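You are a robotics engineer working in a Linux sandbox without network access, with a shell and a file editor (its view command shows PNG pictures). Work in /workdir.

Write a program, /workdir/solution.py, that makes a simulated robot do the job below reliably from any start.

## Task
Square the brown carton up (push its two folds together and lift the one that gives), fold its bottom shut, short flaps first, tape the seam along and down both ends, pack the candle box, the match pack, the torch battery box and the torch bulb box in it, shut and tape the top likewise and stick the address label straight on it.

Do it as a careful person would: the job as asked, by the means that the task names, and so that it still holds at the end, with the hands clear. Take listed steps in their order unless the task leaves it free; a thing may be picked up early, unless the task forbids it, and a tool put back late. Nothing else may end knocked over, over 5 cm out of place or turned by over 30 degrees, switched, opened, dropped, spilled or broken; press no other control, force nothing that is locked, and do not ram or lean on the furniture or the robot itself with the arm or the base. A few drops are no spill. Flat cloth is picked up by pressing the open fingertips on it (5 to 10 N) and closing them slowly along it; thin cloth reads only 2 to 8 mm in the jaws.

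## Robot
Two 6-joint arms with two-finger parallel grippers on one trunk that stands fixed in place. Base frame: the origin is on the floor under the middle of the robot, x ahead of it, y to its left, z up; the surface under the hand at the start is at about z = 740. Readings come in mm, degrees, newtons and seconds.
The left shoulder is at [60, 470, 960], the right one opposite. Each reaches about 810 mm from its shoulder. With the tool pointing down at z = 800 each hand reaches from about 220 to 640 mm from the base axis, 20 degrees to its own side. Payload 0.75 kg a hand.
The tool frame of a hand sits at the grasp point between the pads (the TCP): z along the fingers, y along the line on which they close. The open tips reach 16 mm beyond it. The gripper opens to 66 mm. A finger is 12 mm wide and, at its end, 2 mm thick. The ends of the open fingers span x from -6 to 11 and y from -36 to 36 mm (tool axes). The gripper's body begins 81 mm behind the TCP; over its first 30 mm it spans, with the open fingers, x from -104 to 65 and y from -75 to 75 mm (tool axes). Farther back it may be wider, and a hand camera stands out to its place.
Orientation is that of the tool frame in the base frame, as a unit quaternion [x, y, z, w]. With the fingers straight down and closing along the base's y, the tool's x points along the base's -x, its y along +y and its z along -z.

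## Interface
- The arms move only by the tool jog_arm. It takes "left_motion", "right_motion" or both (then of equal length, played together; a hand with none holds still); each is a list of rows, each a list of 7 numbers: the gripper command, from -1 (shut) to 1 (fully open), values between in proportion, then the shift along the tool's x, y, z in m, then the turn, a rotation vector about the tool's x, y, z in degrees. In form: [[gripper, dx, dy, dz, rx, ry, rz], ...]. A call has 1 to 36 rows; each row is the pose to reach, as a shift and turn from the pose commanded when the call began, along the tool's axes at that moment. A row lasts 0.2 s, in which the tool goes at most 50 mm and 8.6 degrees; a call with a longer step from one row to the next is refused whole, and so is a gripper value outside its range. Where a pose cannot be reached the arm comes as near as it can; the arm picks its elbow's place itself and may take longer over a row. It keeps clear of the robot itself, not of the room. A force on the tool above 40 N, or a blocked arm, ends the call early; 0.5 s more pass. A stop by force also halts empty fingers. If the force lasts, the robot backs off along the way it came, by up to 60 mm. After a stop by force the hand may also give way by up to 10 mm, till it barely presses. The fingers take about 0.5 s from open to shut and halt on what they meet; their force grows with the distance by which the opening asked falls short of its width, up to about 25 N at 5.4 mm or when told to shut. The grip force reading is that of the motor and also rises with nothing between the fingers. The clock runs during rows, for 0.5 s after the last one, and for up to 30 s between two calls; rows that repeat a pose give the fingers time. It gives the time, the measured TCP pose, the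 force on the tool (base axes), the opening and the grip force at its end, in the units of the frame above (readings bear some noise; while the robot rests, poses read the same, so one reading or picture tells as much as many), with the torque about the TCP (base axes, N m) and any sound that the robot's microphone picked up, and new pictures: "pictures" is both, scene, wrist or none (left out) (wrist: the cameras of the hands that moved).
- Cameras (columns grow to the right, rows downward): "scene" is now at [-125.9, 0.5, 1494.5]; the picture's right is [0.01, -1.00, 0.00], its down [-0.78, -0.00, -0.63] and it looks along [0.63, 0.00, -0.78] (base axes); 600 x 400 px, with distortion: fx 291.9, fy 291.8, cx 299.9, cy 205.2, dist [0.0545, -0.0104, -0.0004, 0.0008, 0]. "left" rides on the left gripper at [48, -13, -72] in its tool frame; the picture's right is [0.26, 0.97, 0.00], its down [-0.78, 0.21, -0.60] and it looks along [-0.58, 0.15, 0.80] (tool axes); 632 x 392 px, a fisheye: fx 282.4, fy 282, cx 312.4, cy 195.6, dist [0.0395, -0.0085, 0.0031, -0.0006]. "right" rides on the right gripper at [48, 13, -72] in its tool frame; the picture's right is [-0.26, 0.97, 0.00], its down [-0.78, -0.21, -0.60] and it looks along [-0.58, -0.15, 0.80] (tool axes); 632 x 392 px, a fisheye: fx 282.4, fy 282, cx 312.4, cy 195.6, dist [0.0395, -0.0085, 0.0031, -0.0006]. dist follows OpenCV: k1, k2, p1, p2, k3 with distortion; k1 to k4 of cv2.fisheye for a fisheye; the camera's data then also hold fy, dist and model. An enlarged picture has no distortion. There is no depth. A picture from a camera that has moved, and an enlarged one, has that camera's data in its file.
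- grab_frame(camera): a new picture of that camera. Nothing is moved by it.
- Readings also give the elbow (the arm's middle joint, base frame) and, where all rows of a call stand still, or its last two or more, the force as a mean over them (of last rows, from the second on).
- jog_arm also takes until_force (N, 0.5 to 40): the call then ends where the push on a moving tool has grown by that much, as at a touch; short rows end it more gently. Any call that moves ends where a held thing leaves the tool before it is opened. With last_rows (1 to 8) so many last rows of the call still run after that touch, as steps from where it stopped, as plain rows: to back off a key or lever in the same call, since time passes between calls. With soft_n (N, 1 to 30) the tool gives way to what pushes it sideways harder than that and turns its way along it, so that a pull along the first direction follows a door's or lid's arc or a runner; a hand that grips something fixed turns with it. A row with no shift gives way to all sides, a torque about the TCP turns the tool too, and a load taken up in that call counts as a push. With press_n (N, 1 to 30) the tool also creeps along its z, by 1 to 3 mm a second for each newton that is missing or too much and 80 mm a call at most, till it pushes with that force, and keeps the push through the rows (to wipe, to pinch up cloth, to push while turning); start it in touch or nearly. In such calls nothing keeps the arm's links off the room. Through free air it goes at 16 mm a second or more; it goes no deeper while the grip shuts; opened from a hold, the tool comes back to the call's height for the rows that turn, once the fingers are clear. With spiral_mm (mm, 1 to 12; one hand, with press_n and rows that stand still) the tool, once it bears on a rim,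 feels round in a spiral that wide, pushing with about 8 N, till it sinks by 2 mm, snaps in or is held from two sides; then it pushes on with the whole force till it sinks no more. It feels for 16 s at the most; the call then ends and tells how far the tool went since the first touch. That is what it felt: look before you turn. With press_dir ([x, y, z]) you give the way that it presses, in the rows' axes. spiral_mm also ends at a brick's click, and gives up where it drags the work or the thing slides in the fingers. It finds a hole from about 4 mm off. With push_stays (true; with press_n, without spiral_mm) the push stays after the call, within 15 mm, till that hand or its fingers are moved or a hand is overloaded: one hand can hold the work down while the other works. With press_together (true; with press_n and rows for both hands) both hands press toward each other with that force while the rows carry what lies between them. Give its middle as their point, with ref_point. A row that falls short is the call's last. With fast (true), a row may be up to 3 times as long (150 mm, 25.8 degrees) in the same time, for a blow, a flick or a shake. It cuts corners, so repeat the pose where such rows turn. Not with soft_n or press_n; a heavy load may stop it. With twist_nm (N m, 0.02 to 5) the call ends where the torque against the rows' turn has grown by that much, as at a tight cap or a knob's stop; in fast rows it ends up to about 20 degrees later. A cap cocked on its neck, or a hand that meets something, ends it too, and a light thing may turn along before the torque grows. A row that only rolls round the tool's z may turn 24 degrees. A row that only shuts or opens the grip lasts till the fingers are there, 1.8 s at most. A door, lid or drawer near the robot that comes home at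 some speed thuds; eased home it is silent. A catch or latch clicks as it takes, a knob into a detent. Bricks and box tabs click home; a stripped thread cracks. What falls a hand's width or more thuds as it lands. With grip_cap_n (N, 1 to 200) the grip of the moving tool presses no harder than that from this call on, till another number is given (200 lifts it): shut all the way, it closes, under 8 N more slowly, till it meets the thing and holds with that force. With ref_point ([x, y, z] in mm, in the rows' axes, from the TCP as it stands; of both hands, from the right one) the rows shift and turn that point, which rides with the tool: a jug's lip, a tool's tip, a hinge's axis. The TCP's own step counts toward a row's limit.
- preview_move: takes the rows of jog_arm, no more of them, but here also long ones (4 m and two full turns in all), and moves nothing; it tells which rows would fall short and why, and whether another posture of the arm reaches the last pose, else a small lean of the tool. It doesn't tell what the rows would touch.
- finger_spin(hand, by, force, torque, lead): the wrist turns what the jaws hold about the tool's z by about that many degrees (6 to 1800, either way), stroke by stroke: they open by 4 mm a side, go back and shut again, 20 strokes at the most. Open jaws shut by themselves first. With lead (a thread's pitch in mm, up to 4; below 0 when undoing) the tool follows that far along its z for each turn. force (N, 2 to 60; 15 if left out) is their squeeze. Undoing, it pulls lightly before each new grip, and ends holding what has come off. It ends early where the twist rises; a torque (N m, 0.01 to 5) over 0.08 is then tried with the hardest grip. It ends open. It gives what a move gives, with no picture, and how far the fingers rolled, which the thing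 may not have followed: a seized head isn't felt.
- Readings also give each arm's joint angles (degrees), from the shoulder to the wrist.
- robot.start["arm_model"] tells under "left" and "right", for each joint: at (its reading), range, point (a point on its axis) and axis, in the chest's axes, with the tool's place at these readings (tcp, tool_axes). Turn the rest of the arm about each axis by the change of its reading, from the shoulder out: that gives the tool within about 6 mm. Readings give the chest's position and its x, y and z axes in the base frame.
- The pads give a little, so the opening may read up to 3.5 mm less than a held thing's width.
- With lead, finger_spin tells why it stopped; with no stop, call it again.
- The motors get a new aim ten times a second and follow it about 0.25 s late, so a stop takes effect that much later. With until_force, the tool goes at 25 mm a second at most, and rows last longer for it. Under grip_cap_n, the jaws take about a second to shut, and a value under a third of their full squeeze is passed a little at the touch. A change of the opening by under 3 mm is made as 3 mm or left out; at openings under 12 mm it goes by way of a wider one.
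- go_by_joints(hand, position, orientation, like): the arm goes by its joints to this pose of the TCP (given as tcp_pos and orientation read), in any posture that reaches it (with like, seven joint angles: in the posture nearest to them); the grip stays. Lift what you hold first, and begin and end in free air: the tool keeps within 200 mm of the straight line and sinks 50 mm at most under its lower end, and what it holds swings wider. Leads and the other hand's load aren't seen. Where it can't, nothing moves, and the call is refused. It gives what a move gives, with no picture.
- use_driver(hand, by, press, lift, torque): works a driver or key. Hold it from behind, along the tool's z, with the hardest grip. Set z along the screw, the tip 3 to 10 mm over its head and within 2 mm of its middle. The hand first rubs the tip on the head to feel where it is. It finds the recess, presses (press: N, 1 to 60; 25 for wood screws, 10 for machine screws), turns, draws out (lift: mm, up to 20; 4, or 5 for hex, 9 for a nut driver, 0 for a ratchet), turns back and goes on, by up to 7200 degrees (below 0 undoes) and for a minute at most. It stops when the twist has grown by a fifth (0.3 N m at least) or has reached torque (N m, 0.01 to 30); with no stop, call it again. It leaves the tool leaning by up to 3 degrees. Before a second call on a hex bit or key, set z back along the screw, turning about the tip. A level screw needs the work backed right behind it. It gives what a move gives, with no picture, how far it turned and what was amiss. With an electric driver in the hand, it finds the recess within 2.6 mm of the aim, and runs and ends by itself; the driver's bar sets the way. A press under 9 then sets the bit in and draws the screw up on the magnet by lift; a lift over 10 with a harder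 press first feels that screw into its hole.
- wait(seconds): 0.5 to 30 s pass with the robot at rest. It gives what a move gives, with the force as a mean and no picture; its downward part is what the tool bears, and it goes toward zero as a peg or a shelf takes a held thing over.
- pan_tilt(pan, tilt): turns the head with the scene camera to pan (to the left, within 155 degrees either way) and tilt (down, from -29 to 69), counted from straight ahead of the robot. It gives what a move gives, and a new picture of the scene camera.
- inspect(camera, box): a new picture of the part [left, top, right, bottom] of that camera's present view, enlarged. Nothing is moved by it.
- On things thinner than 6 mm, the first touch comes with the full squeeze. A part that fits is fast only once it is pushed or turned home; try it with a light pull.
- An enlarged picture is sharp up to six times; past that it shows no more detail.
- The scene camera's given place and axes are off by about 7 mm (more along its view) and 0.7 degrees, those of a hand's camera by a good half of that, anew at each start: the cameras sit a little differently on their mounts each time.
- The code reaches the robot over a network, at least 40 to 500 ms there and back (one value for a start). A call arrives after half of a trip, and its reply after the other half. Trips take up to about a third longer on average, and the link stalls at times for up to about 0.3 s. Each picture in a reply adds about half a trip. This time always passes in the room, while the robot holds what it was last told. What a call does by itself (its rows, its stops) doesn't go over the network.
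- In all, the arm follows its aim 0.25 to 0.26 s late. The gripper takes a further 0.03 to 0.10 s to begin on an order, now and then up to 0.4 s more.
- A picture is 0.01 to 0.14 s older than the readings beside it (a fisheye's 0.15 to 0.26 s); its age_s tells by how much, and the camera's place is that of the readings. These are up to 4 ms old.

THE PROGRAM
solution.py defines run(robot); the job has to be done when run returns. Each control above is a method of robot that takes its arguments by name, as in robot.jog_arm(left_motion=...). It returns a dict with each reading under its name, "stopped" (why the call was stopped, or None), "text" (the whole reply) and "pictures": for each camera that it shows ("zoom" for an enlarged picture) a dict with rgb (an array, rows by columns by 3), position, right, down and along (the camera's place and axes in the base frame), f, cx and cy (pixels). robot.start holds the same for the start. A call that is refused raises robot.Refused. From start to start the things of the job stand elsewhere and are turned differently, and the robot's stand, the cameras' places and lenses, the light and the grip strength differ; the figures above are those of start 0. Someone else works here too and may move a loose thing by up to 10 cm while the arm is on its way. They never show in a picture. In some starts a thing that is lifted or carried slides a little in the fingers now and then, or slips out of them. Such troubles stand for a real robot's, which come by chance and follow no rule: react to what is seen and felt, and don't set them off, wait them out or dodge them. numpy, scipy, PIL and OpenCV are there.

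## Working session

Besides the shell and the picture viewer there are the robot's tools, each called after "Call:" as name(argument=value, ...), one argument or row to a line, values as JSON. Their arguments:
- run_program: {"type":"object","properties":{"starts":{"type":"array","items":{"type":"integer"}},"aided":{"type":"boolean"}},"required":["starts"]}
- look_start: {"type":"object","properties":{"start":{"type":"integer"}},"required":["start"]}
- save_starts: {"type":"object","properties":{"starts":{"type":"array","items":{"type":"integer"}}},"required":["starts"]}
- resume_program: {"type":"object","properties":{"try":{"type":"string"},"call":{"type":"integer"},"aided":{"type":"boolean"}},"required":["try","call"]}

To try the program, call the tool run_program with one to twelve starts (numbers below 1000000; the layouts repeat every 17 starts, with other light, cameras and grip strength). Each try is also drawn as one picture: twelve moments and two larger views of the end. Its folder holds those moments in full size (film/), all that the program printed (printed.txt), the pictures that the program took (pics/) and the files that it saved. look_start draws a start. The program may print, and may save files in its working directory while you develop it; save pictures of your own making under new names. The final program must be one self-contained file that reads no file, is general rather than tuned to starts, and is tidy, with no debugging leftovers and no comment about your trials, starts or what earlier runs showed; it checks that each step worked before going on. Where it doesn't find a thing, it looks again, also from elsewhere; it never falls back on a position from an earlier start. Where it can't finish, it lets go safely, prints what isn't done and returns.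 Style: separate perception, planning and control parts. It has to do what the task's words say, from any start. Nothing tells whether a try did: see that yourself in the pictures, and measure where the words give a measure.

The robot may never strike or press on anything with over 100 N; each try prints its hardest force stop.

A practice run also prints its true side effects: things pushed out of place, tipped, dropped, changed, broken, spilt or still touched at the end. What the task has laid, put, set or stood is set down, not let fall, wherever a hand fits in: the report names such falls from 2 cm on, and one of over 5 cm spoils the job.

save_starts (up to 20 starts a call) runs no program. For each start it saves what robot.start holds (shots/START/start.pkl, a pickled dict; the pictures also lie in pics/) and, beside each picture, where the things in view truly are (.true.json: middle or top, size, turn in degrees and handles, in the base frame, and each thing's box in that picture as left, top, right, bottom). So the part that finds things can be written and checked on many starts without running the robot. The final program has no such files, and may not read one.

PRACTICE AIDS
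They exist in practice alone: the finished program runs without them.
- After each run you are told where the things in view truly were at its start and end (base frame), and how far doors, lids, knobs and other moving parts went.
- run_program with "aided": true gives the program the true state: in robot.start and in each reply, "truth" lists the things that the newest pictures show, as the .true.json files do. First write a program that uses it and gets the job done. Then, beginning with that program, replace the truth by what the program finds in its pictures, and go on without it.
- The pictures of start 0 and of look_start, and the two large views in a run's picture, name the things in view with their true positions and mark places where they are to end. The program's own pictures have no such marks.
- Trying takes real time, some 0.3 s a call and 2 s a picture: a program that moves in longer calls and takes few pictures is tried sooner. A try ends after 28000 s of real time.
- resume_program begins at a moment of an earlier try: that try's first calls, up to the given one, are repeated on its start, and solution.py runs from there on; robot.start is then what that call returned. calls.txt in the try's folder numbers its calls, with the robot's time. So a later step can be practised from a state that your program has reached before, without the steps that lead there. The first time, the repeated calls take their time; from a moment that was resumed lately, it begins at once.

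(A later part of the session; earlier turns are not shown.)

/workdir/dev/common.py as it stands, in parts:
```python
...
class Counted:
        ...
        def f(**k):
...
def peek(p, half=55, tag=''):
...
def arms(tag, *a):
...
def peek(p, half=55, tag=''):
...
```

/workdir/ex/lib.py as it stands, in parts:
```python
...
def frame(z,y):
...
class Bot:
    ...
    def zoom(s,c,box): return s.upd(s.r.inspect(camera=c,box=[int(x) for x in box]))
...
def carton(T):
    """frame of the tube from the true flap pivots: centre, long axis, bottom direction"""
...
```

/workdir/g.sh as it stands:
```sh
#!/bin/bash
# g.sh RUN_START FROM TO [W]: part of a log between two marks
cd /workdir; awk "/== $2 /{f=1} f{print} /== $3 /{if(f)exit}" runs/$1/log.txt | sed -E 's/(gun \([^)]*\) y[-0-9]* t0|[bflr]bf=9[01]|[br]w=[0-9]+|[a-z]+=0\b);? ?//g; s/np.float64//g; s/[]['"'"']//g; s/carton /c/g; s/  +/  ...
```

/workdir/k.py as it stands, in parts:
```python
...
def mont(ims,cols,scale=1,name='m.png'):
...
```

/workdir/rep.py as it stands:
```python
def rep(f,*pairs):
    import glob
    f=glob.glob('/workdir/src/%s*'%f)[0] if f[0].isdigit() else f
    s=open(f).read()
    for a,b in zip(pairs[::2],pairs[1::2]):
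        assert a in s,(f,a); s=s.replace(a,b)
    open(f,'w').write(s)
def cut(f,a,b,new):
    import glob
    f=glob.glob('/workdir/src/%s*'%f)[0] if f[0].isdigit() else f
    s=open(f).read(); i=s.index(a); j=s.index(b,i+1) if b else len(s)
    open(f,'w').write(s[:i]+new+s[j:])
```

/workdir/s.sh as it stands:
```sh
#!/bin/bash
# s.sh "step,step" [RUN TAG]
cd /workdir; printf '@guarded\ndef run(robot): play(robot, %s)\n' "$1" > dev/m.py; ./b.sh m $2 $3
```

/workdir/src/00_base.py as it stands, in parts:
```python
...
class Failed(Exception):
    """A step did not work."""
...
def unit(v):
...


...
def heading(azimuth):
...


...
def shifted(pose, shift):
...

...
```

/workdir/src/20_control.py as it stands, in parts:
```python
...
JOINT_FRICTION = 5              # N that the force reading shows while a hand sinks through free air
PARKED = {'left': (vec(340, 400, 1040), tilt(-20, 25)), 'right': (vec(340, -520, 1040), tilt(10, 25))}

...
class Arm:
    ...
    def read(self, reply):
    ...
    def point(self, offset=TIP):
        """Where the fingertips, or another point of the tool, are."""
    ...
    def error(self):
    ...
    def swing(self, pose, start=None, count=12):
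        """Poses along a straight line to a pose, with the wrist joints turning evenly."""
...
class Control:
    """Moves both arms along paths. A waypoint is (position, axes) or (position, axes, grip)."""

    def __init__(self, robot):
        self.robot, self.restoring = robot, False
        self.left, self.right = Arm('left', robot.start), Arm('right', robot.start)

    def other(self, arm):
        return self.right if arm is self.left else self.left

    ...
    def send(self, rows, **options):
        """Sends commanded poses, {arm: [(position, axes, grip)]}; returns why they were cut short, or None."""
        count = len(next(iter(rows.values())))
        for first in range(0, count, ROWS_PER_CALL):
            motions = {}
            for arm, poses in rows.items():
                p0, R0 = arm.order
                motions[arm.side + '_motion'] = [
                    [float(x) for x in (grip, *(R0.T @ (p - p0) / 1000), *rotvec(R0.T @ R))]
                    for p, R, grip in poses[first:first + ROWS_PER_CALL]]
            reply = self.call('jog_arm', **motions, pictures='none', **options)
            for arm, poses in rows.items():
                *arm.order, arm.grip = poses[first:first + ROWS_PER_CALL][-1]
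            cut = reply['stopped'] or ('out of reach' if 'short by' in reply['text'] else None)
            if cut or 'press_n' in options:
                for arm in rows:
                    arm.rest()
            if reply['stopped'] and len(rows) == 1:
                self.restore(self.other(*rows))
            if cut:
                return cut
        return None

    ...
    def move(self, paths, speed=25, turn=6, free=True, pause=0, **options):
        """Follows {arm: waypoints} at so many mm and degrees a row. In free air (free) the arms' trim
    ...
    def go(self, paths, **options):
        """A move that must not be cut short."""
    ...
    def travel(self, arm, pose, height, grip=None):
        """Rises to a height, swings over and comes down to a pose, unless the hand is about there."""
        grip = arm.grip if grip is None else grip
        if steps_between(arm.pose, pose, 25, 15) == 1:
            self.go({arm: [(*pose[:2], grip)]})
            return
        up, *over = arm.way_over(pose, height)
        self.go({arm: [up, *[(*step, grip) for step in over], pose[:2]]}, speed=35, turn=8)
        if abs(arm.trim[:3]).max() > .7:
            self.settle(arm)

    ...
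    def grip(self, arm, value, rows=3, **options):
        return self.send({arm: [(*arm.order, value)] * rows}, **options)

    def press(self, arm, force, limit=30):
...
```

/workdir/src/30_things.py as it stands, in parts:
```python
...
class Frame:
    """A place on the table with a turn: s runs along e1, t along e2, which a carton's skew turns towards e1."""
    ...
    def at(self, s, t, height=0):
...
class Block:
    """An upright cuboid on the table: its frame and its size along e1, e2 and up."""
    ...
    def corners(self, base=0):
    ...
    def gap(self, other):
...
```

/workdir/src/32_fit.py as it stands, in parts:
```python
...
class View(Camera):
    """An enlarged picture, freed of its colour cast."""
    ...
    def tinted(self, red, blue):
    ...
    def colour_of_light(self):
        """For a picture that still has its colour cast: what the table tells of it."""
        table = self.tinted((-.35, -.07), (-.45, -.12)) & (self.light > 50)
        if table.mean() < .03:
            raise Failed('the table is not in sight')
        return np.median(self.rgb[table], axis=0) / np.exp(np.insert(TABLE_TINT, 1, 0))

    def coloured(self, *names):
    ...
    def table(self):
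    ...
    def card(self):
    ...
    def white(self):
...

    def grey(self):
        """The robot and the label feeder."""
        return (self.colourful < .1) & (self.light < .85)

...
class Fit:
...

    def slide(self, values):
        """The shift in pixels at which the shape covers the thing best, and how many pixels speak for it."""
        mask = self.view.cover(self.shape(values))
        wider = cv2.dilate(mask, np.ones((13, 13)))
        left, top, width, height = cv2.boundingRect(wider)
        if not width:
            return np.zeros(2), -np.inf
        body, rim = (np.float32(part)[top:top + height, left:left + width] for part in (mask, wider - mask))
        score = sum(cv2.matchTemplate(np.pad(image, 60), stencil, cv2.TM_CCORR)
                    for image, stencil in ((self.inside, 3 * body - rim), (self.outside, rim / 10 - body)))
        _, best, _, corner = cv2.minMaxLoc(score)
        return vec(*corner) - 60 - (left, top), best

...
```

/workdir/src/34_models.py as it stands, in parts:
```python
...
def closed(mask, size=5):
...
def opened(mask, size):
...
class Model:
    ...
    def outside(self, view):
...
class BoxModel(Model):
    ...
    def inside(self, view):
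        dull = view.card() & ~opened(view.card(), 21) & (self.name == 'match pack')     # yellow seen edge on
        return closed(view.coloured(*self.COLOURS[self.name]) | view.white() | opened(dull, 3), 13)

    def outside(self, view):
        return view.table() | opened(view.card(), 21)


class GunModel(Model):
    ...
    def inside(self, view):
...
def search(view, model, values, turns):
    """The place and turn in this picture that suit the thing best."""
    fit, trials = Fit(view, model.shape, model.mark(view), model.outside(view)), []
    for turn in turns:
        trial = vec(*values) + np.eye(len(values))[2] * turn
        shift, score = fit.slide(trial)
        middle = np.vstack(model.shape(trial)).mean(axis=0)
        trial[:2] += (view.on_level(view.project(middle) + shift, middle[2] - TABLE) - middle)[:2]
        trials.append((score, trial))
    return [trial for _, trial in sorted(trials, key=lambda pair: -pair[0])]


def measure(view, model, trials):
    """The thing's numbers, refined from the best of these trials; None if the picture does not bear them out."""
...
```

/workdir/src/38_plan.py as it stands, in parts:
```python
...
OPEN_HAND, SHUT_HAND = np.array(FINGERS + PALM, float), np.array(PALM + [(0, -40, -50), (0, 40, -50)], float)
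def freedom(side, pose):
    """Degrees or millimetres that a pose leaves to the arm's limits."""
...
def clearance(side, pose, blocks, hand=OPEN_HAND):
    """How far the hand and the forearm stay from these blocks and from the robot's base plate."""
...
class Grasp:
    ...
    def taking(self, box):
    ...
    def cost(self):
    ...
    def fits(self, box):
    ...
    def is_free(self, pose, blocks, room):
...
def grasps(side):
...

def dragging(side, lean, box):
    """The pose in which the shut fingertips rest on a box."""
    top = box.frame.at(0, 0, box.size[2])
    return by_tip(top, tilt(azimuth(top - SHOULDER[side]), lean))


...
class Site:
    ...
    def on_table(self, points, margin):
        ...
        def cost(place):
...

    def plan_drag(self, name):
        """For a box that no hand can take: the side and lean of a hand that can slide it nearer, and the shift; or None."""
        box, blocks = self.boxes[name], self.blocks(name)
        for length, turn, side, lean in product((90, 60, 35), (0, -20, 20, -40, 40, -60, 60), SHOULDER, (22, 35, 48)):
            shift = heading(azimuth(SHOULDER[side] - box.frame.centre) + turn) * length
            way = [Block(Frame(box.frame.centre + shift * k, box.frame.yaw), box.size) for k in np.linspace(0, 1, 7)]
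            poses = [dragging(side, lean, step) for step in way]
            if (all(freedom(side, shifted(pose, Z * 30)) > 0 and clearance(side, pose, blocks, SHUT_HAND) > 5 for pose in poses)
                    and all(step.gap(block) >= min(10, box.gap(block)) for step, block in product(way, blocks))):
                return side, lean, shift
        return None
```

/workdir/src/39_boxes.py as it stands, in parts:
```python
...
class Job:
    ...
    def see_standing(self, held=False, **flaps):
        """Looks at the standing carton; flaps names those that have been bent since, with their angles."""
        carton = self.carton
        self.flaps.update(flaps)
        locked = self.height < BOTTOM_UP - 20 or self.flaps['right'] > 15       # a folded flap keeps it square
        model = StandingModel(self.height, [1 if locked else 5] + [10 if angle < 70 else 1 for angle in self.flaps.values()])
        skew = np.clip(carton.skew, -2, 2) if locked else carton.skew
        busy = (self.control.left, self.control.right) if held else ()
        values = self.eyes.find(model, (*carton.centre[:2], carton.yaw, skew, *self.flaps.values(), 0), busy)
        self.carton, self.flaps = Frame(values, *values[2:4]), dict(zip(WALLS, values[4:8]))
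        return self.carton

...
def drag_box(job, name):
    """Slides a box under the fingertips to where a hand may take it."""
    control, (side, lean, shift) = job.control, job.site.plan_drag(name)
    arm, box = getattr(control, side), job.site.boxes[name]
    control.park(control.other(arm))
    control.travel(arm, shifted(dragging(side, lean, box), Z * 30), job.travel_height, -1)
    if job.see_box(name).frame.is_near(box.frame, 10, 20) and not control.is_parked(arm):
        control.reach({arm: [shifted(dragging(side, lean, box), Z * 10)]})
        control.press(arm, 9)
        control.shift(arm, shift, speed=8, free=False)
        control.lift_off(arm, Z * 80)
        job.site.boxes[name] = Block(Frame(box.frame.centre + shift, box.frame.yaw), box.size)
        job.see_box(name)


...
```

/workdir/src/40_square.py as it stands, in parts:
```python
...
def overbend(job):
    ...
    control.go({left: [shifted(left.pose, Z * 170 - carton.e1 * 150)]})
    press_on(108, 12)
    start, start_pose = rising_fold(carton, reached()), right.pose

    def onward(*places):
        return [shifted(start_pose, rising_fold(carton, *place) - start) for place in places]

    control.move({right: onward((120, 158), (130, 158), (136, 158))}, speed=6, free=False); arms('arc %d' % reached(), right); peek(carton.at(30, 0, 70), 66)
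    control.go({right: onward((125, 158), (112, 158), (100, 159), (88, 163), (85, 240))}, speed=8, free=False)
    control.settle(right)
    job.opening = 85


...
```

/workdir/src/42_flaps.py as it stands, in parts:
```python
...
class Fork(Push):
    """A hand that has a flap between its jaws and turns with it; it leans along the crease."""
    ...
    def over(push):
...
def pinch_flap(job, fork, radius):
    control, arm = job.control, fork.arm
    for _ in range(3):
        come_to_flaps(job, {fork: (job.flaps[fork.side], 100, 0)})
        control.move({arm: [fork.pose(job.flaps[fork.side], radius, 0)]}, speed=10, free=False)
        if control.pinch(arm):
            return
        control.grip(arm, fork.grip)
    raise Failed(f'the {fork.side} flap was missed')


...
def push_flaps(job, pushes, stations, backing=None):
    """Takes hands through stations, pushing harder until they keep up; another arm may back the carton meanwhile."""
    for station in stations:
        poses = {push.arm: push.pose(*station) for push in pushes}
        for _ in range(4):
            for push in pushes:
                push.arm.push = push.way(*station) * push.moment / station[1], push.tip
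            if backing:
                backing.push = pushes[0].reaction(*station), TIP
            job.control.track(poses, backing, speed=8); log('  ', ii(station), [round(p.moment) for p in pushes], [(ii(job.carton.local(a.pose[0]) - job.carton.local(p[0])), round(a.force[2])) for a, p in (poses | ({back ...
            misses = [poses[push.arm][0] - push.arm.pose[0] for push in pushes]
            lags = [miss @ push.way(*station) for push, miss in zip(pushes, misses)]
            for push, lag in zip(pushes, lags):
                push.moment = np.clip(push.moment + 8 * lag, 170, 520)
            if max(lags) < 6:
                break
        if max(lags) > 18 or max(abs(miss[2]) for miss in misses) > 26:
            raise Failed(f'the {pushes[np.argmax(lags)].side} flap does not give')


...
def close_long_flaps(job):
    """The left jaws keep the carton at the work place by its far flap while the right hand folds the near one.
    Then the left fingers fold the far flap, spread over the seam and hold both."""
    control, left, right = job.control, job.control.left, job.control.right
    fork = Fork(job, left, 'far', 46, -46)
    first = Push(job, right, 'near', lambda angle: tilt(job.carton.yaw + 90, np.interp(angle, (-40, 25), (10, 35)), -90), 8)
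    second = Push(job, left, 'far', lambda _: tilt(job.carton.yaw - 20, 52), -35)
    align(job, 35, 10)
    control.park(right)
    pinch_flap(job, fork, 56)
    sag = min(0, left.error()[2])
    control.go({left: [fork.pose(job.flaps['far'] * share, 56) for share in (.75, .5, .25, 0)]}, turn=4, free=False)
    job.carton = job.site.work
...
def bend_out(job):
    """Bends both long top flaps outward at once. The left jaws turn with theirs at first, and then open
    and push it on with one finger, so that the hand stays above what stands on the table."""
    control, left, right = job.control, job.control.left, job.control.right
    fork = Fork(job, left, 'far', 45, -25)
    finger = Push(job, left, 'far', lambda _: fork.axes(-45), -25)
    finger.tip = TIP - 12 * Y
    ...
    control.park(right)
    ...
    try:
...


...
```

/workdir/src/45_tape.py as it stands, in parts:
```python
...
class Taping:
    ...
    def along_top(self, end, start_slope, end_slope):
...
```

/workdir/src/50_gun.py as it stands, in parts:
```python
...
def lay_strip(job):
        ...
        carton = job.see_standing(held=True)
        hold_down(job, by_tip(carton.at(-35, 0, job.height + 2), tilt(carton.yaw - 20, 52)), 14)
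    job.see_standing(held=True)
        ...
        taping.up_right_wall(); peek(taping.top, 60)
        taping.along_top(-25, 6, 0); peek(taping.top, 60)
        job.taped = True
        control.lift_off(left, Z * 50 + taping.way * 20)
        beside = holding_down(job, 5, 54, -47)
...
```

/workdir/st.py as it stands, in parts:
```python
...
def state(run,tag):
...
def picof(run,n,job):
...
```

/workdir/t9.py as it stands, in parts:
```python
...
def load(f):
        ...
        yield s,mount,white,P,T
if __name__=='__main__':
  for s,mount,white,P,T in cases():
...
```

```bash
cd /workdir && sed -n 1,36p src/33_calibrate.py; grep -B9 -m1 OOPS runs/105_start18/log.txt | cut -c1-110; grep -B6 -m1 OOPS runs/105_start30/log.txt | cut -c1-110;  grep -B5 -m1 OOPS runs/105_start24/log.txt | cut -c1-70 | head -2; python3 - <<'E'
exec(open('k.py').read())
def near(s,a,b): return sorted(f for f in glob.glob('runs/105_start%d/s*.jpg'%s) if a<=int(f[-8:-4])<=b)
fs=near(18,518,530)[:2]+near(30,510,520)[:1]
print(fs)
mont([cv2.imread(f)[...,::-1] for f in fs],3,.55)
E
```

```text
# --------------------------------------------------- perception: calibration

FINGER_END = np.array([(x, y, z) for z, xs, ys in ((15, (-1, 8), (33, 34.8)), (-10, (-10, 12), (35.5, 45)))
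                       for x in xs for y in ys])


def finger_ends(pose):
    return [pose[0] + (FINGER_END * (1, sign, 1)) @ pose[1].T for sign in (-1, 1)]


def end_of(mask, direction, depth):
    """The middle and the number of a mask's last pixels in a direction."""
    pixels = np.argwhere(mask)[:, ::-1]
    along = pixels @ direction
    last = pixels[along > along.max() - depth]
    return last.mean(axis=0), len(last)


def find_fingertips(view, pose):
    """Pixels of the open fingers' tips, {finger: pixel}, for those that stand out against their background."""
    grey, fingers, scale = view.grey(), finger_ends(pose), view.pixels_per_mm(pose[0])
    shift, _ = Fit(view, lambda _: fingers, grey, ~grey).slide(None)
    found = {}
    for index, finger in enumerate(fingers):
        finger = finger + view.axes[:, :2] @ shift / scale
        tip, model = view.project(finger[:4].mean(axis=0)), view.cover([finger]) > 0
        direction = unit(tip - view.project(finger[4:].mean(axis=0)))
        window = cv2.circle(np.zeros(grey.shape, np.uint8), np.int32(tip), int(20 * scale), 1, -1)
        _, parts = cv2.connectedComponents(window * grey, connectivity=4)
        touched = parts[model & (parts > 0)]
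        if len(touched) < 50 or min(*tip, *(grey.shape[::-1] - tip)) < 12 * scale:
            continue
        seen = parts == np.bincount(touched).argmax()
        miss = end_of(seen, direction, 4 * scale)[0] - end_of(model, direction, 4 * scale)[0]
  settle left (-3,-4,8,0,-8,-2)
   #506 see torch bulb box (550,56,-7) q0.98 0.09 | (549,58,760) 176.0 t90
#512 took torch bulb box l p(532,78,775) e(5,-2,10) F(-4,3,4) w34.8
#517 set l p(284,115,771) e(0,-1,4) F(-5,6,13) w33.1
   #521 see torch bulb box (280,96,-22) q0.61 0.09 | (277,97,760) -65.0 t90
   #523 see torch bulb box (280,96,-22) q0.62 0.09 | (277,97,760) -65.0 t90
   #526 see torch bulb box (280,96,-22) q0.62 0.09 | (277,97,760) -65.0 t90
   #530 see torch bulb box (279,97,-21) q0.61 0.09 | (277,97,760) -65.0 t90
   #535 see torch bulb box (281,96,-21) q0.62 0.09 | (277,97,760) -65.0 t90
OOPS #536 the torch bulb box was not found < find:1085 < see:1287 < see_box:1292 < transfer:1400
== flare @509
   #512 see torch bulb box (518,308,105) q0.55 0.04 | (517,297,757) -80.0 t0
   #514 see torch bulb box (518,308,104) q0.57 0.04 | (517,297,757) -80.0 t0
   #518 see torch bulb box (518,308,105) q0.58 0.04 | (517,297,757) -80.0 t0
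   #522 see torch bulb box (520,307,103) q0.63 0.04 | (517,297,757) -80.0 t0
   #527 see torch bulb box (515,303,-78) q0.49 0.09 | (517,297,757) -80.0 t0
OOPS #528 the torch bulb box was not found < find:1085 < see:1287 < see_box:1292 < take_box:1348
   #949 see carton (361,-190,-44,-2,88,88,90,90,0) q0.98 0.17 | bbf=90
   #951 see carton (361,-190,-44,-2,88,88,90,90,0) q0.98 0.17 | bbf=90
['runs/105_start18/s0521.jpg', 'runs/105_start18/s0523.jpg', 'runs/105_start30/s0512.jpg']
```

View /workdir/m.png

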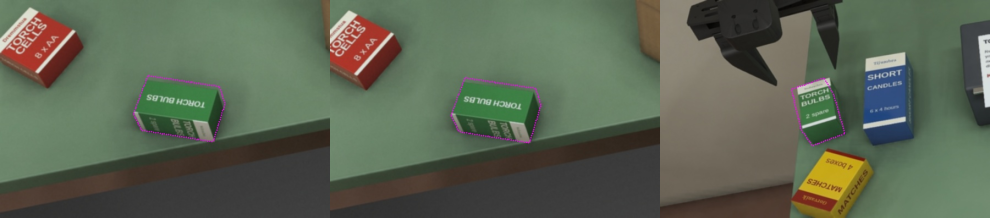

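```bash
cd /workdir && ./g.sh 105_start18 surveyed clear_work_place 100 | grep -A9 -m1 "press"; ./g.sh 105_start19 clear_work_place square_up 110 | tail -7; echo; ./g.sh 105_start23 fold_short_flaps close_long_flaps 120 | sed -n '2,15p'; echo; grep -h -B1 "OOPS #446\|OOPS #383" runs/105_start{17,27}/log.txt | grep '!' | cut -c60-190; awk '/== fold_short_flaps2/{f=1} f' runs/105_start26/log.txt | grep -B4 -m1 OOPS | cut -c1-120; awk '/close_long_flaps2/{f=1} f' runs/105_start27/log.txt | grep -B16 -m1 "OOPS #889" | grep -v roll | cut -c1-120
```

```text
 press 8 7.2 (573,68,773) (2,0,7) (-4,2,8)
#105 lean 9 l p(570,70,788) e(0,0,0) F(12,-10,11) w0.0
 #108 see torch bulb box (551,56,-7) q1.00 0.08 | (549,58,760) 176.0 t90
== clear_work_place @109
#160 arc 113 l p(377,98,950) e(0,1,-1) F(8,-8,-4) w0.0 | r p(370,-235,923) e(0,0,0) F(-1,3,13) w63.6
 #161 c(366,-201,742) y-92 t0; ftf=1; lw=113; 
#162 arc 133 r p(377,-192,890) e(5,-7,5) F(-11,-11,28) w63.8
 #163 c(374,-206,742) y-94 t0; ftf=1; lw=135; 
 settle right (-1,3,8,2,-1,-3)
 #168 see c(359,-469,-102,76,0) q0.77 0.00 | c(340,-458,769) y-97 t16; ftf=1; lw=82; 
== square_up @168

 settle left (-1,-5,14,-1,-7,4)
 #274 see c(369,-199,-36,2,88,88,-2,-3,2) q1.00 0.02 | bbf=-1; c(319,-265,871) y-36 t90; fbf=-1; lbf=93; lw=87; rbf=94; 
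#278 pinch l p(378,-99,990) e(2,0,-1) F(0,1,3) w2.5
 #282 see c(383,-188,-42,0,88,88,-2,-1,2) q0.96 0.02 | c(324,-246,871) y-43 t90; fbf=-1; lbf=87; lw=87; rbf=94; 
 (-7,68,6) 330 ((1,0,-3), -5), ((0,4,1), -1) c(327,-244,871) y-43 t90 lbf=87 lw=87 rbf=94
 (10,68,6) 329 ((0,1,0), 5), ((-2,-2,1), 1) c(321,-248,874) y-43 t91 fbf=8 lbf=87 lw=87 rbf=94
 (25,66,6) 325 ((-1,0,0), 7), ((-1,2,1), -4) bbf=3 c(328,-247,877) y-42 t92 fbf=17 lbf=88 lw=87 rbf=94
 (40,62,6) 327 ((2,-3,-2), 0), ((2,12,1), -2) bbf=3 c(345,-241,871) y-40 t90 fbf=17 lbf=88 lw=87 rbf=94
 (55,58,6) 336 ((1,-2,-1), 5), ((4,21,1), -2) bbf=4 c(357,-238,871) y-38 t90 fbf=21 lbf=88 lw=87 rbf=94
 (70,55,6) 340 ((0,-1,-1), 9), ((6,33,1), -4) bbf=4 c(370,-230,871) y-37 t90 fbf=18 ftf=-2 lbf=88 lw=87 rbf=94
 (88,52,6) 333 ((-1,-3,-4), 8), ((8,41,1), -3) bbf=4 c(375,-224,871) y-38 t90 fbf=8 ftf=-2 lbf=88 lw=87 rbf=94
 press 5 6.8 (367,-214,922) (-2,-1,3) (-4,-5,15)
#303 lean 12 r p(358,-219,935) e(-1,-1,0) F(-1,-2,13) w0.0
 #306 see c(428,-159,-37,1,88,88,90,0,1) q0.90 0.01 | bbf=1; c(375,-223,871) y-37 t90; fbf=7; lbf=87; lw=87; rbf=94; 

 the arm can: row 22 (row 22: the arm can't take that pose from this posture; short by 9.0 mm an"]
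 the arm can: row 21 (row 21: the arm can't take that pose from this posture; short by 11.0 mm a"]
      press 2 2.7 (332,-219,847) (2,-1,3) (2,-4,15)
#708 lean 12 r p(324,-224,860) e(0,0,0) F(5,2,12) w0.0
  !#709 None ["left hand out of reach, approached as far as the arm can: row 1 (row 1: the arm can't take that pose from
  !#710 stopped in row 10 (left hand): the held thing left the tool; the commanded pose is now the measured one []
OOPS #711 a move was cut short: stopped in row 10 (left hand): the held thing left the tool; the commanded pose is now t
   #879 [] btf=90; bw=91; carton (411,-136,792) y-44 t90; fbf=90; ftf=90; lbf=89; ltf=91; lw=88; gun (478,-311,987) y132
   #884 [] btf=90; bw=91; carton (411,-136,792) y-44 t90; fbf=90; ftf=90; lbf=89; ltf=91; lw=88; gun (410,-245,996) y117
  !#885 stopped in row 5 (left hand): the force on the tool passed its limit at 40 N (the readings are from after the  [
  !#888 stopped in row 4 (left hand): the force on the tool passed its limit at 40 N (the readings are from after the  [
OOPS #889 a move was cut short: stopped in row 4 (left hand): force at 40 N (the readings are from after the stop); the 
```

```bash
cd /workdir && awk '/== fold_short_flaps2/{f=1} f' runs/105_start27/log.txt | grep -A1 "hold l\|lean 18\|OOPS #823" | cut -c1-100 | head -12; python3 - <<'E'
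exec(open('t9.py').read().split("if __name__")[0])
ims=[cv2.imread('runs/105_start27/s%04d.jpg'%n)[...,::-1] for n in (884,)]
for s in (17,18,24,25,26,27,29,30):
  for f in sorted(glob.glob('runs/105_start%d/pics/*zoom.json'%s)):
    if json.load(open(f))['position'][2]<1300:
        p=load(f.replace('.json','.png')); v=View(p,np.zeros(6),np.ones(3)); k=v.red<np.percentile(v.red,15)
        print(s,'%.2f %.2f %d'%(np.median(v.red[k]),np.median(v.blue[k]),np.median(v.light[k])),end='; ')
        if s==27: ims.append(p['rgb'])
mont(ims[:3],3,.55)
E
```

```text
#712 hold l p(308,-153,859) e(-3,1,0) F(-1,-6,12) w49.9
[-48.4  -6.2 107.1]
--
#727 lean 18 l p(308,-152,859) e(-3,2,0) F(-1,0,17) w49.9
   #730 see tape gun (-187,-3,43) q0.94 0.09 | (560,-395,928) 134.0 t91
--
OOPS #823 the table is not in sight < colour_of_light:629 < look_by_hand:1029 < bare_share:1334 < ch
   #824 [oops] bbf=90; btf=90; bw=91; carton (411,-136,792) y-44 t90; fbf=90; ftf=90; ltf=91; gun (4
--
#855 lean 18 l p(322,-156,859) e(-2,2,0) F(-2,2,19) w0.0
   #857 see tape gun (-180,-3,43) q0.95 0.09 | (563,-400,934) 133.0 t91
--
17 -0.17 -0.28 130; 17 -0.17 -0.28 122; 18 -0.15 -0.28 128; 24 -0.21 -0.26 135; 24 -0.21 -0.26 142; 25 -0.13 -0.33 142; 25 -0.13 -0.33 149; 26 -0.19 -0.29 134; 27 -0.06 -0.35 121; 27 -0.06 -0.36 111; 27 -0.06 -0.35 124; 29 -0.16 -0.28 113; 29 -0.16 -0.28 114; 30 -0.19 -0.29 123; 
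```

View /workdir/m.png

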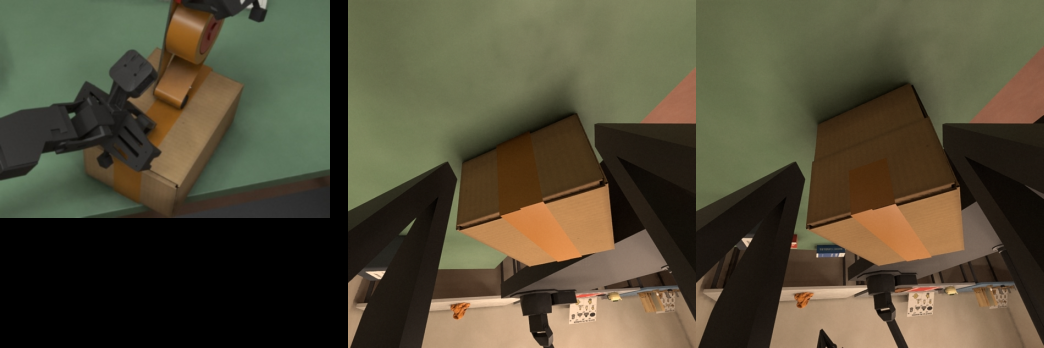

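```bash
cd /workdir && python3 - <<'E'
from rep import *
rep('32','''    def slide(self, values):
        """The shift in pixels at which the shape covers the thing best, and how many pixels speak for it."""''','''    def slide(self, values, weight=1):
        """The shift in pixels at which the shape covers the thing best, and how many pixels speak for it.
        Those of the thing's own colours count with this weight."""''',
"((self.inside, 3 * body - rim), (self.outside, rim / 10 - body))","((self.inside, weight * body - rim), (self.outside, rim / weight ** 2 - body))",
"self.tinted((-.35, -.07), (-.45, -.12)) & (self.light > 50)","self.tinted((-.45, .06), (-.55, 0)) & (self.red + self.blue < -.28) & (self.light > 45)",
'''    def grey(self):''','''    def pale(self):
        """Paper and the room's wall."""
        return self.tinted((-.12, .22), (-.3, .15)) & (self.light > .6)

    def grey(self):''')
rep('34',"fit.slide(trial)","fit.slide(trial, 3)",
"""        return closed(view.coloured(*self.COLOURS[self.name]) | view.white() | opened(dull, 3), 13)
""","""        return closed(view.coloured(*self.COLOURS[self.name]) | view.white() & ~self.outside(view) | opened(dull, 3), 13)
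""","view.table() | opened(view.card(), 21)","view.table() | opened(view.card(), 21) | opened(view.pale(), 75)")
rep('38','''def dragging(side, lean, box):
    """The pose in which the shut fingertips rest on a box."""
    top = box.frame.at(0, 0, box.size[2])
''','''def can_be_taken(box, blocks):
    return any(grasp.fits(box) and grasp.is_free(grasp.taking(box), blocks, 12)
               for side in SHOULDER for grasp in grasps(side) if grasp.cost() < 30)


def dragging(side, lean, box, shift):
    """The pose in which the shut fingertips rest on a box to slide it, a little behind its middle."""
    top = box.frame.at(0, 0, box.size[2]) - 8 * unit(shift)
''')
cut('38','    def plan_drag(',None,'''    def plan_drag(self, name):
        """Slides a box that no hand can take to where one can, lengthwise so that it does not tip.
        Returns the side and lean of the hand that does it and the shift, or None."""
        box, blocks = self.boxes[name], self.blocks(name)
        for length, turn in product((45, 70, 100, 140), (90, -90, 70, -70, 110, -110, 55, -55, 125, -125)):
            shift = heading(box.frame.yaw + turn) * length
            way = [Block(Frame(box.frame.centre + shift * k, box.frame.yaw), box.size) for k in np.linspace(0, 1, 7)]
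            if (way[-1].frame.centre[0] > max(560, box.frame.centre[0]) or not self.on_table(way[-1].corners(), 10)
                    or any(step.gap(block) < min(10, box.gap(block)) for step, block in product(way, blocks))
                    or not can_be_taken(way[-1], blocks)):
                continue
            for lean, side in product((22, 35, 48), SHOULDER):
                if all(freedom(side, shifted(pose, Z * 30)) > 0 and clearance(side, pose, blocks, SHUT_HAND) > 5
                       for pose in (dragging(side, lean, step, shift) for step in way)):
                    return side, lean, shift
        return None
''')
rep('39',"dragging(side, lean, box), Z * 30","dragging(side, lean, box, shift), Z * 30","dragging(side, lean, box), Z * 10","dragging(side, lean, box, shift), Z * 10",
"""        skew = np.clip(carton.skew""","""        model.most_stray += .2 * self.labelled
        skew = np.clip(carton.skew""")
rep('20',"""        self.go({arm: [up, *[(*step, grip) for step in over], pose[:2]]}, speed=35, turn=8)
""","""        cut = self.move({arm: [up, *[(*step, grip) for step in over], pose[:2]]}, speed=35, turn=8)
        if cut == OUT_OF_REACH:     # as when the wrist has lagged near its straight posture
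            cut = self.move({arm: [(*step[:2], grip) for step in (*arm.swing(over[-1]), pose)]})
        if cut:
            raise Failed(f'a move was cut short: {cut}')
""","('out of reach' if","(OUT_OF_REACH if","""PARKED = {""","""OUT_OF_REACH = 'out of reach'
PARKED = {""",
"""        return self.send({arm: [(*arm.order, value)] * rows}, **options)
""","""        for _ in range(3):
            if not self.send({arm: [(*arm.order, value)] * rows}, **options):
                break
""")
rep('42',"""            lags = [miss @ push.way(*station) for push, miss in zip(pushes, misses)]
""","""            slid = backing.error() * (1, 1, 0) if backing else 0
            lags = [(miss + slid) @ push.way(*station) for push, miss in zip(pushes, misses)]
""","np.clip(push.moment + 8 * lag, 170, 520)","np.clip(push.moment + 8 * lag, 170, 640 if backing else 520)",
"Fork(job, left, 'far', 46, -46)","Fork(job, left, 'far', 46 if job.site.boxes else 30, -46)","Fork(job, left, 'far', 45, -25)","Fork(job, left, 'far', 41, -25)")
rep('50',"carton.at(-35, 0, job.height + 2)","carton.at(-55, 0, job.height + 2)",
"taping.along_top(-25, 6, 0)","taping.along_top(min(-25, (left.point() - taping.top) @ taping.way - 80), 6, 0)","Z * 50 + taping.way * 20","Z * 50 + taping.way * 30")
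rep('40',"""    control.go({right: onward((125, 158), (112, 158), (100, 159), (88, 163), (85, 240))}, speed=8, free=False)
""","""    for pl in ((125, 158), (112, 158), (100, 159), (88, 163), (85, 240)): control.go({right: onward(pl)}, speed=8, free=False); arms('back', right); peek(carton.at(30, 0, 100), 66)
""")
E
python3 - <<'E'
exec(open('st.py').read())
def seen(v,m,val,o,s): print(val,round(o,2),round(s,2))
job=state('105_start30','flare'); v=picof('105_start30',512,job); m=BoxModel('torch bulb box',job.gun)
measure(v,m,search(v,m,(518,300,105),range(-40,41,10))[:3])
job=state('105_start18','surveyed'); print(job.site.plan_drag('torch bulb box'))
E
python3 t9.py | grep -c "NO\|e[0-9][0-9][0-9]"; ./s.sh "clear_work_place, square_up"
```

```text
[518.2 305.   99.1] 0.73 0.1
None
0
```

Call:
run_program(
  starts=[18,19],
  aided=true,
)

```text
start 18: the program ran to its end; ended at 388 s after 199 calls; force stops 0; side effects: none; picture: runs/106_start18/film.png
truly, at the start (base frame, mm): candle box middle [346.0, 26.0, 758.0], turned -110.0 degrees; brown carton inside top [394.0, -208.0, 823.0], turned -86.0 degrees; match pack middle [483.0, 26.0, 755.0], turned -123.0 degrees; torch battery box middle [379.0, 230.0, 755.0], turned -41.0 degrees; torch bulb box middle [573.0, 69.0, 757.0], turned 169.0 degrees; address label middle [517.0, 196.0, 815.0], turned -67.0 degrees; brown carton front bottom flap middle [347.0, -211.0, 742.0], turned to 0.0 degrees (shut 90.0, open 0.0); brown carton left bottom flap middle [348.0, -176.0, 748.0], turned to 0.0 degrees (shut 90.0, open 0.0); brown carton back bottom flap middle [359.0, -370.0, 751.0], turned to 0.0 degrees (shut 90.0, open 0.0); brown carton left wall middle [436.0, -169.0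, 748.0], turned to 2.0 degrees (shut 90.0, open 0.0); brown carton back wall middle [450.0, -364.0, 751.0], turned to 178.0 degrees (shut 90.0, open 0.0); brown carton left top flap middle [523.0, -163.0, 748.0], turned to 0.0 degrees (shut 90.0, open 0.0); brown carton front top flap middle [529.0, -198.0, 742.0], turned to 0.0 degrees (shut 90.0, open 0.0); brown carton back top flap middle [541.0, -357.0, 751.0], turned to 0.0 degrees (shut 90.0, open 0.0)
truly, at the end (base frame, mm): brown carton middle [377.0, -224.0, 742.0], turned -93.0 degrees; candle box middle [316.0, 382.0, 758.0], turned 101.0 degrees; match pack middle [463.0, 381.0, 755.0], turned -102.0 degrees; torch battery box middle [379.0, 230.0, 755.0], turned -41.0 degrees; torch bulb box middle [557.0, 361.0, 757.0], turned -104.0 degrees; address label middle [517.0, 196.0, 815.0], turned -67.0 degrees; brown carton right wall middle [369.0, -348.0, 823.0], turned to 84.2 degrees (shut 90.0, open 0.0); brown carton right bottom flap middle [282.0, -343.0, 823.0], turned to 0.0 degrees (shut 90.0, open 0.0); brown carton right top flap middle [457.0, -354.0, 823.0], turned to 0.0 degrees (shut 90.0, open 0.0); brown carton back wall middle [376.0, -240.0, 905.0], turned to 95.8 degrees (shut 90.0, open 0.0); brown carton back bottom flap middle [285.0, -234.0, 905.0], turned to 0.0 degrees (shut 90.0, open 0.0); brown carton back top flap middle [467.0, -245.0, 905.0], turned to 0.0 degrees (shut 90.0, open 0.0); red tape gun middle [556.0, -588.0, 769.0], turned -1.0 degrees; label feeder middle [541.0, 206.0, 777.0], turned -67.0 degrees; brown carton front bottom flap middle [286.0, -218.0, 742.0], turned to 0.0 degrees (shut 90.0, open 0.0); brown carton front top flap middle [468.0, -229.0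, 742.0], turned to 0.4 degrees (shut 90.0, open 0.0)
truly, parts that move: brown carton front bottom flap turns from 90 (shut) to 0 (open) degrees: 0 at the start, 0 to 0 on the way, 0 at the end; brown carton left bottom flap turns from 90 (shut) to 0 (open) degrees: 0 at the start, 0 to 0 on the way, 0 at the end; brown carton back bottom flap turns from 90 (shut) to 0 (open) degrees: 0 at the start, 0 to 0 on the way, 0 at the end; brown carton left wall turns from 90 (shut) to 0 (open) degrees: 2 at the start, 2 to 135 on the way, 84.2 at the end; brown carton back wall turns from 90 (shut) to 0 (open) degrees: 178 at the start, 45 to 178 on the way, 95.8 at the end; brown carton left top flap turns from 90 (shut) to 0 (open) degrees: 0 at the start, 0 to 0 on the way, 0 at the end; brown carton front top flap turns from 90 (shut) to 0 (open) degrees: 0 at the start, 0 to 0.4 on the way, 0.4 at the end; brown carton back top flap turns from 90 (shut) to 0 (open) degrees: 0 at the start, 0 to 0 on the way, 0 at the end

start 19: the program ran to its end; ended at 298 s after 162 calls; force stops 0; side effects: none; picture: runs/106_start19/film.png
truly, at the start (base frame, mm): brown carton middle [360.0, -188.0, 742.0], turned -84.0 degrees; candle box middle [331.0, 35.0, 758.0], turned -82.0 degrees; brown carton inside top [316.0, -192.0, 823.0], turned -84.0 degrees; match pack middle [423.0, 274.0, 755.0], turned 151.0 degrees; torch battery box middle [394.0, 131.0, 755.0], turned -91.0 degrees; torch bulb box middle [554.0, -68.0, 757.0], turned -68.0 degrees; address label middle [572.0, 160.0, 815.0], turned -67.0 degrees; brown carton left wall middle [357.0, -153.0, 748.0], turned to 2.0 degrees (shut 90.0, open 0.0); brown carton left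 top flap middle [444.0, -144.0, 748.0], turned to 0.0 degrees (shut 90.0, open 0.0); brown carton front top flap middle [451.0, -178.0, 742.0], turned to 0.0 degrees (shut 90.0, open 0.0); brown carton left bottom flap middle [270.0, -162.0, 748.0], turned to 0.0 degrees (shut 90.0, open 0.0); brown carton front bottom flap middle [270.0, -197.0, 742.0], turned to 0.0 degrees (shut 90.0, open 0.0); brown carton back wall middle [377.0, -347.0, 751.0], turned to 178.0 degrees (shut 90.0, open 0.0); brown carton back top flap middle [468.0, -337.0, 751.0], turned to 0.0 degrees (shut 90.0, open 0.0); brown carton back bottom flap middle [286.0, -356.0, 751.0], turned to 0.0 degrees (shut 90.0, open 0.0); label feeder middle [596.0, 170.0, 777.0], turned -67.0 degrees
truly, at the end (base frame, mm): brown carton middle [371.0, -215.0, 742.0], turned -93.0 degrees; candle box middle [324.0, 380.0, 758.0], turned 101.0 degrees; brown carton inside top [326.0, -213.0, 823.0], turned -93.0 degrees; match pack middle [423.0, 274.0, 755.0], turned 151.0 degrees; torch battery box middle [394.0, 131.0, 755.0], turned -91.0 degrees; torch bulb box middle [286.0, 110.0, 757.0], turned -21.0 degrees; address label middle [572.0, 160.0, 815.0], turned -67.0 degrees; brown carton right wall middle [364.0, -342.0, 823.0], turned to 83.0 degrees (shut 90.0, open 0.0); brown carton right bottom flap middle [277.0, -337.0, 823.0], turned to 0.0 degrees (shut 90.0, open 0.0); brown carton right top flap middle [452.0, -346.0, 823.0], turned to 0.0 degrees (shut 90.0, open 0.0); brown carton back wall middle [370.0, -235.0, 904.0], turned to 97.0 degrees (shut 90.0, open 0.0); brown carton back bottom flap middle [279.0, -230.0, 904.0], turned to 0.0 degrees (shut 90.0, open 0.0); brown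 carton back top flap middle [461.0, -239.0, 904.0], turned to 0.0 degrees (shut 90.0, open 0.0); red tape gun middle [552.0, -543.0, 769.0], turned -5.0 degrees; label feeder middle [596.0, 170.0, 777.0], turned -67.0 degrees; brown carton front bottom flap middle [280.0, -211.0, 742.0], turned to 0.0 degrees (shut 90.0, open 0.0)
truly, parts that move: brown carton left wall turns from 90 (shut) to 0 (open) degrees: 2 at the start, 2 to 135 on the way, 83 at the end; brown carton left top flap turns from 90 (shut) to 0 (open) degrees: 0 at the start, 0 to 0 on the way, 0 at the end; brown carton front top flap turns from 90 (shut) to 0 (open) degrees: 0 at the start, 0 to 1.1 on the way, 1.1 at the end; brown carton left bottom flap turns from 90 (shut) to 0 (open) degrees: 0 at the start, 0 to 0 on the way, 0 at the end; brown carton front bottom flap turns from 90 (shut) to 0 (open) degrees: 0 at the start, 0 to 0 on the way, 0 at the end; brown carton back wall turns from 90 (shut) to 0 (open) degrees: 178 at the start, 45 to 178 on the way, 97 at the end; brown carton back top flap turns from 90 (shut) to 0 (open) degrees: 0 at the start, 0 to 0 on the way, 0 at the end; brown carton back bottom flap turns from 90 (shut) to 0 (open) degrees: 0 at the start, 0 to 0 on the way, 0 at the end
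```

```bash
cd /workdir && grep "bulb" runs/106_start18/log.txt | cut -c1-90 | sed -n '2,6p'; ./g.sh 106_start19 clear_work_place square_up 80 | tail -15 | paste - -; python3 - <<'E'
exec(open('st.py').read())
fs=sorted(glob.glob('runs/106_start19/s*.jpg'))[-6:-1]
job=state('105_start30','flare'); v=picof('105_start30',512,job); m=BoxModel('torch bulb box',job.gun)
mont([cv2.imread(f)[...,::-1] for f in fs]+[np.dstack([m.inside(v),m.outside(v),v.pale()])*255],3,.5)
E
```

```text
   #87 see torch bulb box (570,67,-10) q0.97 0.05 | (573,69,757) 169.0 t0
   #101 see torch bulb box (547,18,-10) q0.98 0.05 | (550,20,757) 170.0 t0
   #103 see torch bulb box (547,19,-10) q0.95 0.11 | (550,20,757) 170.0 t0
   #105 see torch bulb box (547,19,-10) q1.00 0.11 | (550,20,757) 170.0 t0
   #109 see torch bulb box (547,19,-9) q0.99 0.05 | (550,20,757) 170.0 t0
#147 arc 133 r p(380,-188,892) e(9,-5,6) F(-9,-8,17) w64.6	 #148 c(375,-202,742) y-94 t0; ftf=1; lw=135; 
#149 back r p(375,-209,905) e(4,-3,-1) F(7,5,-1) w65.5	 #150 c(371,-209,742) y-93 t0; ftf=1; lw=128; 
#151 back r p(373,-239,922) e(3,-3,-1) F(7,5,0) w65.3	 #152 c(371,-209,742) y-93 t0; ftf=1; lw=115; 
#153 back r p(373,-271,932) e(4,-3,-1) F(7,4,0) w65.5	 #154 c(371,-214,742) y-93 t0; ftf=1; lw=104; 
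#155 back r p(371,-306,938) e(3,-4,-2) F(7,2,0) w65.5	 #156 c(371,-215,742) y-93 t0; ftf=1; lw=92; 
#157 back r p(371,-322,1012) e(3,-5,-3) F(0,1,-6) w66.0	 #158 c(371,-215,742) y-93 t0; lw=83; 
 settle right (1,-2,-2,4,2,-4)	 #162 see c(369,-213,-93,83,0) q0.98 0.00 | c(371,-215,742) y-93 t0; 
== square_up @162	
```

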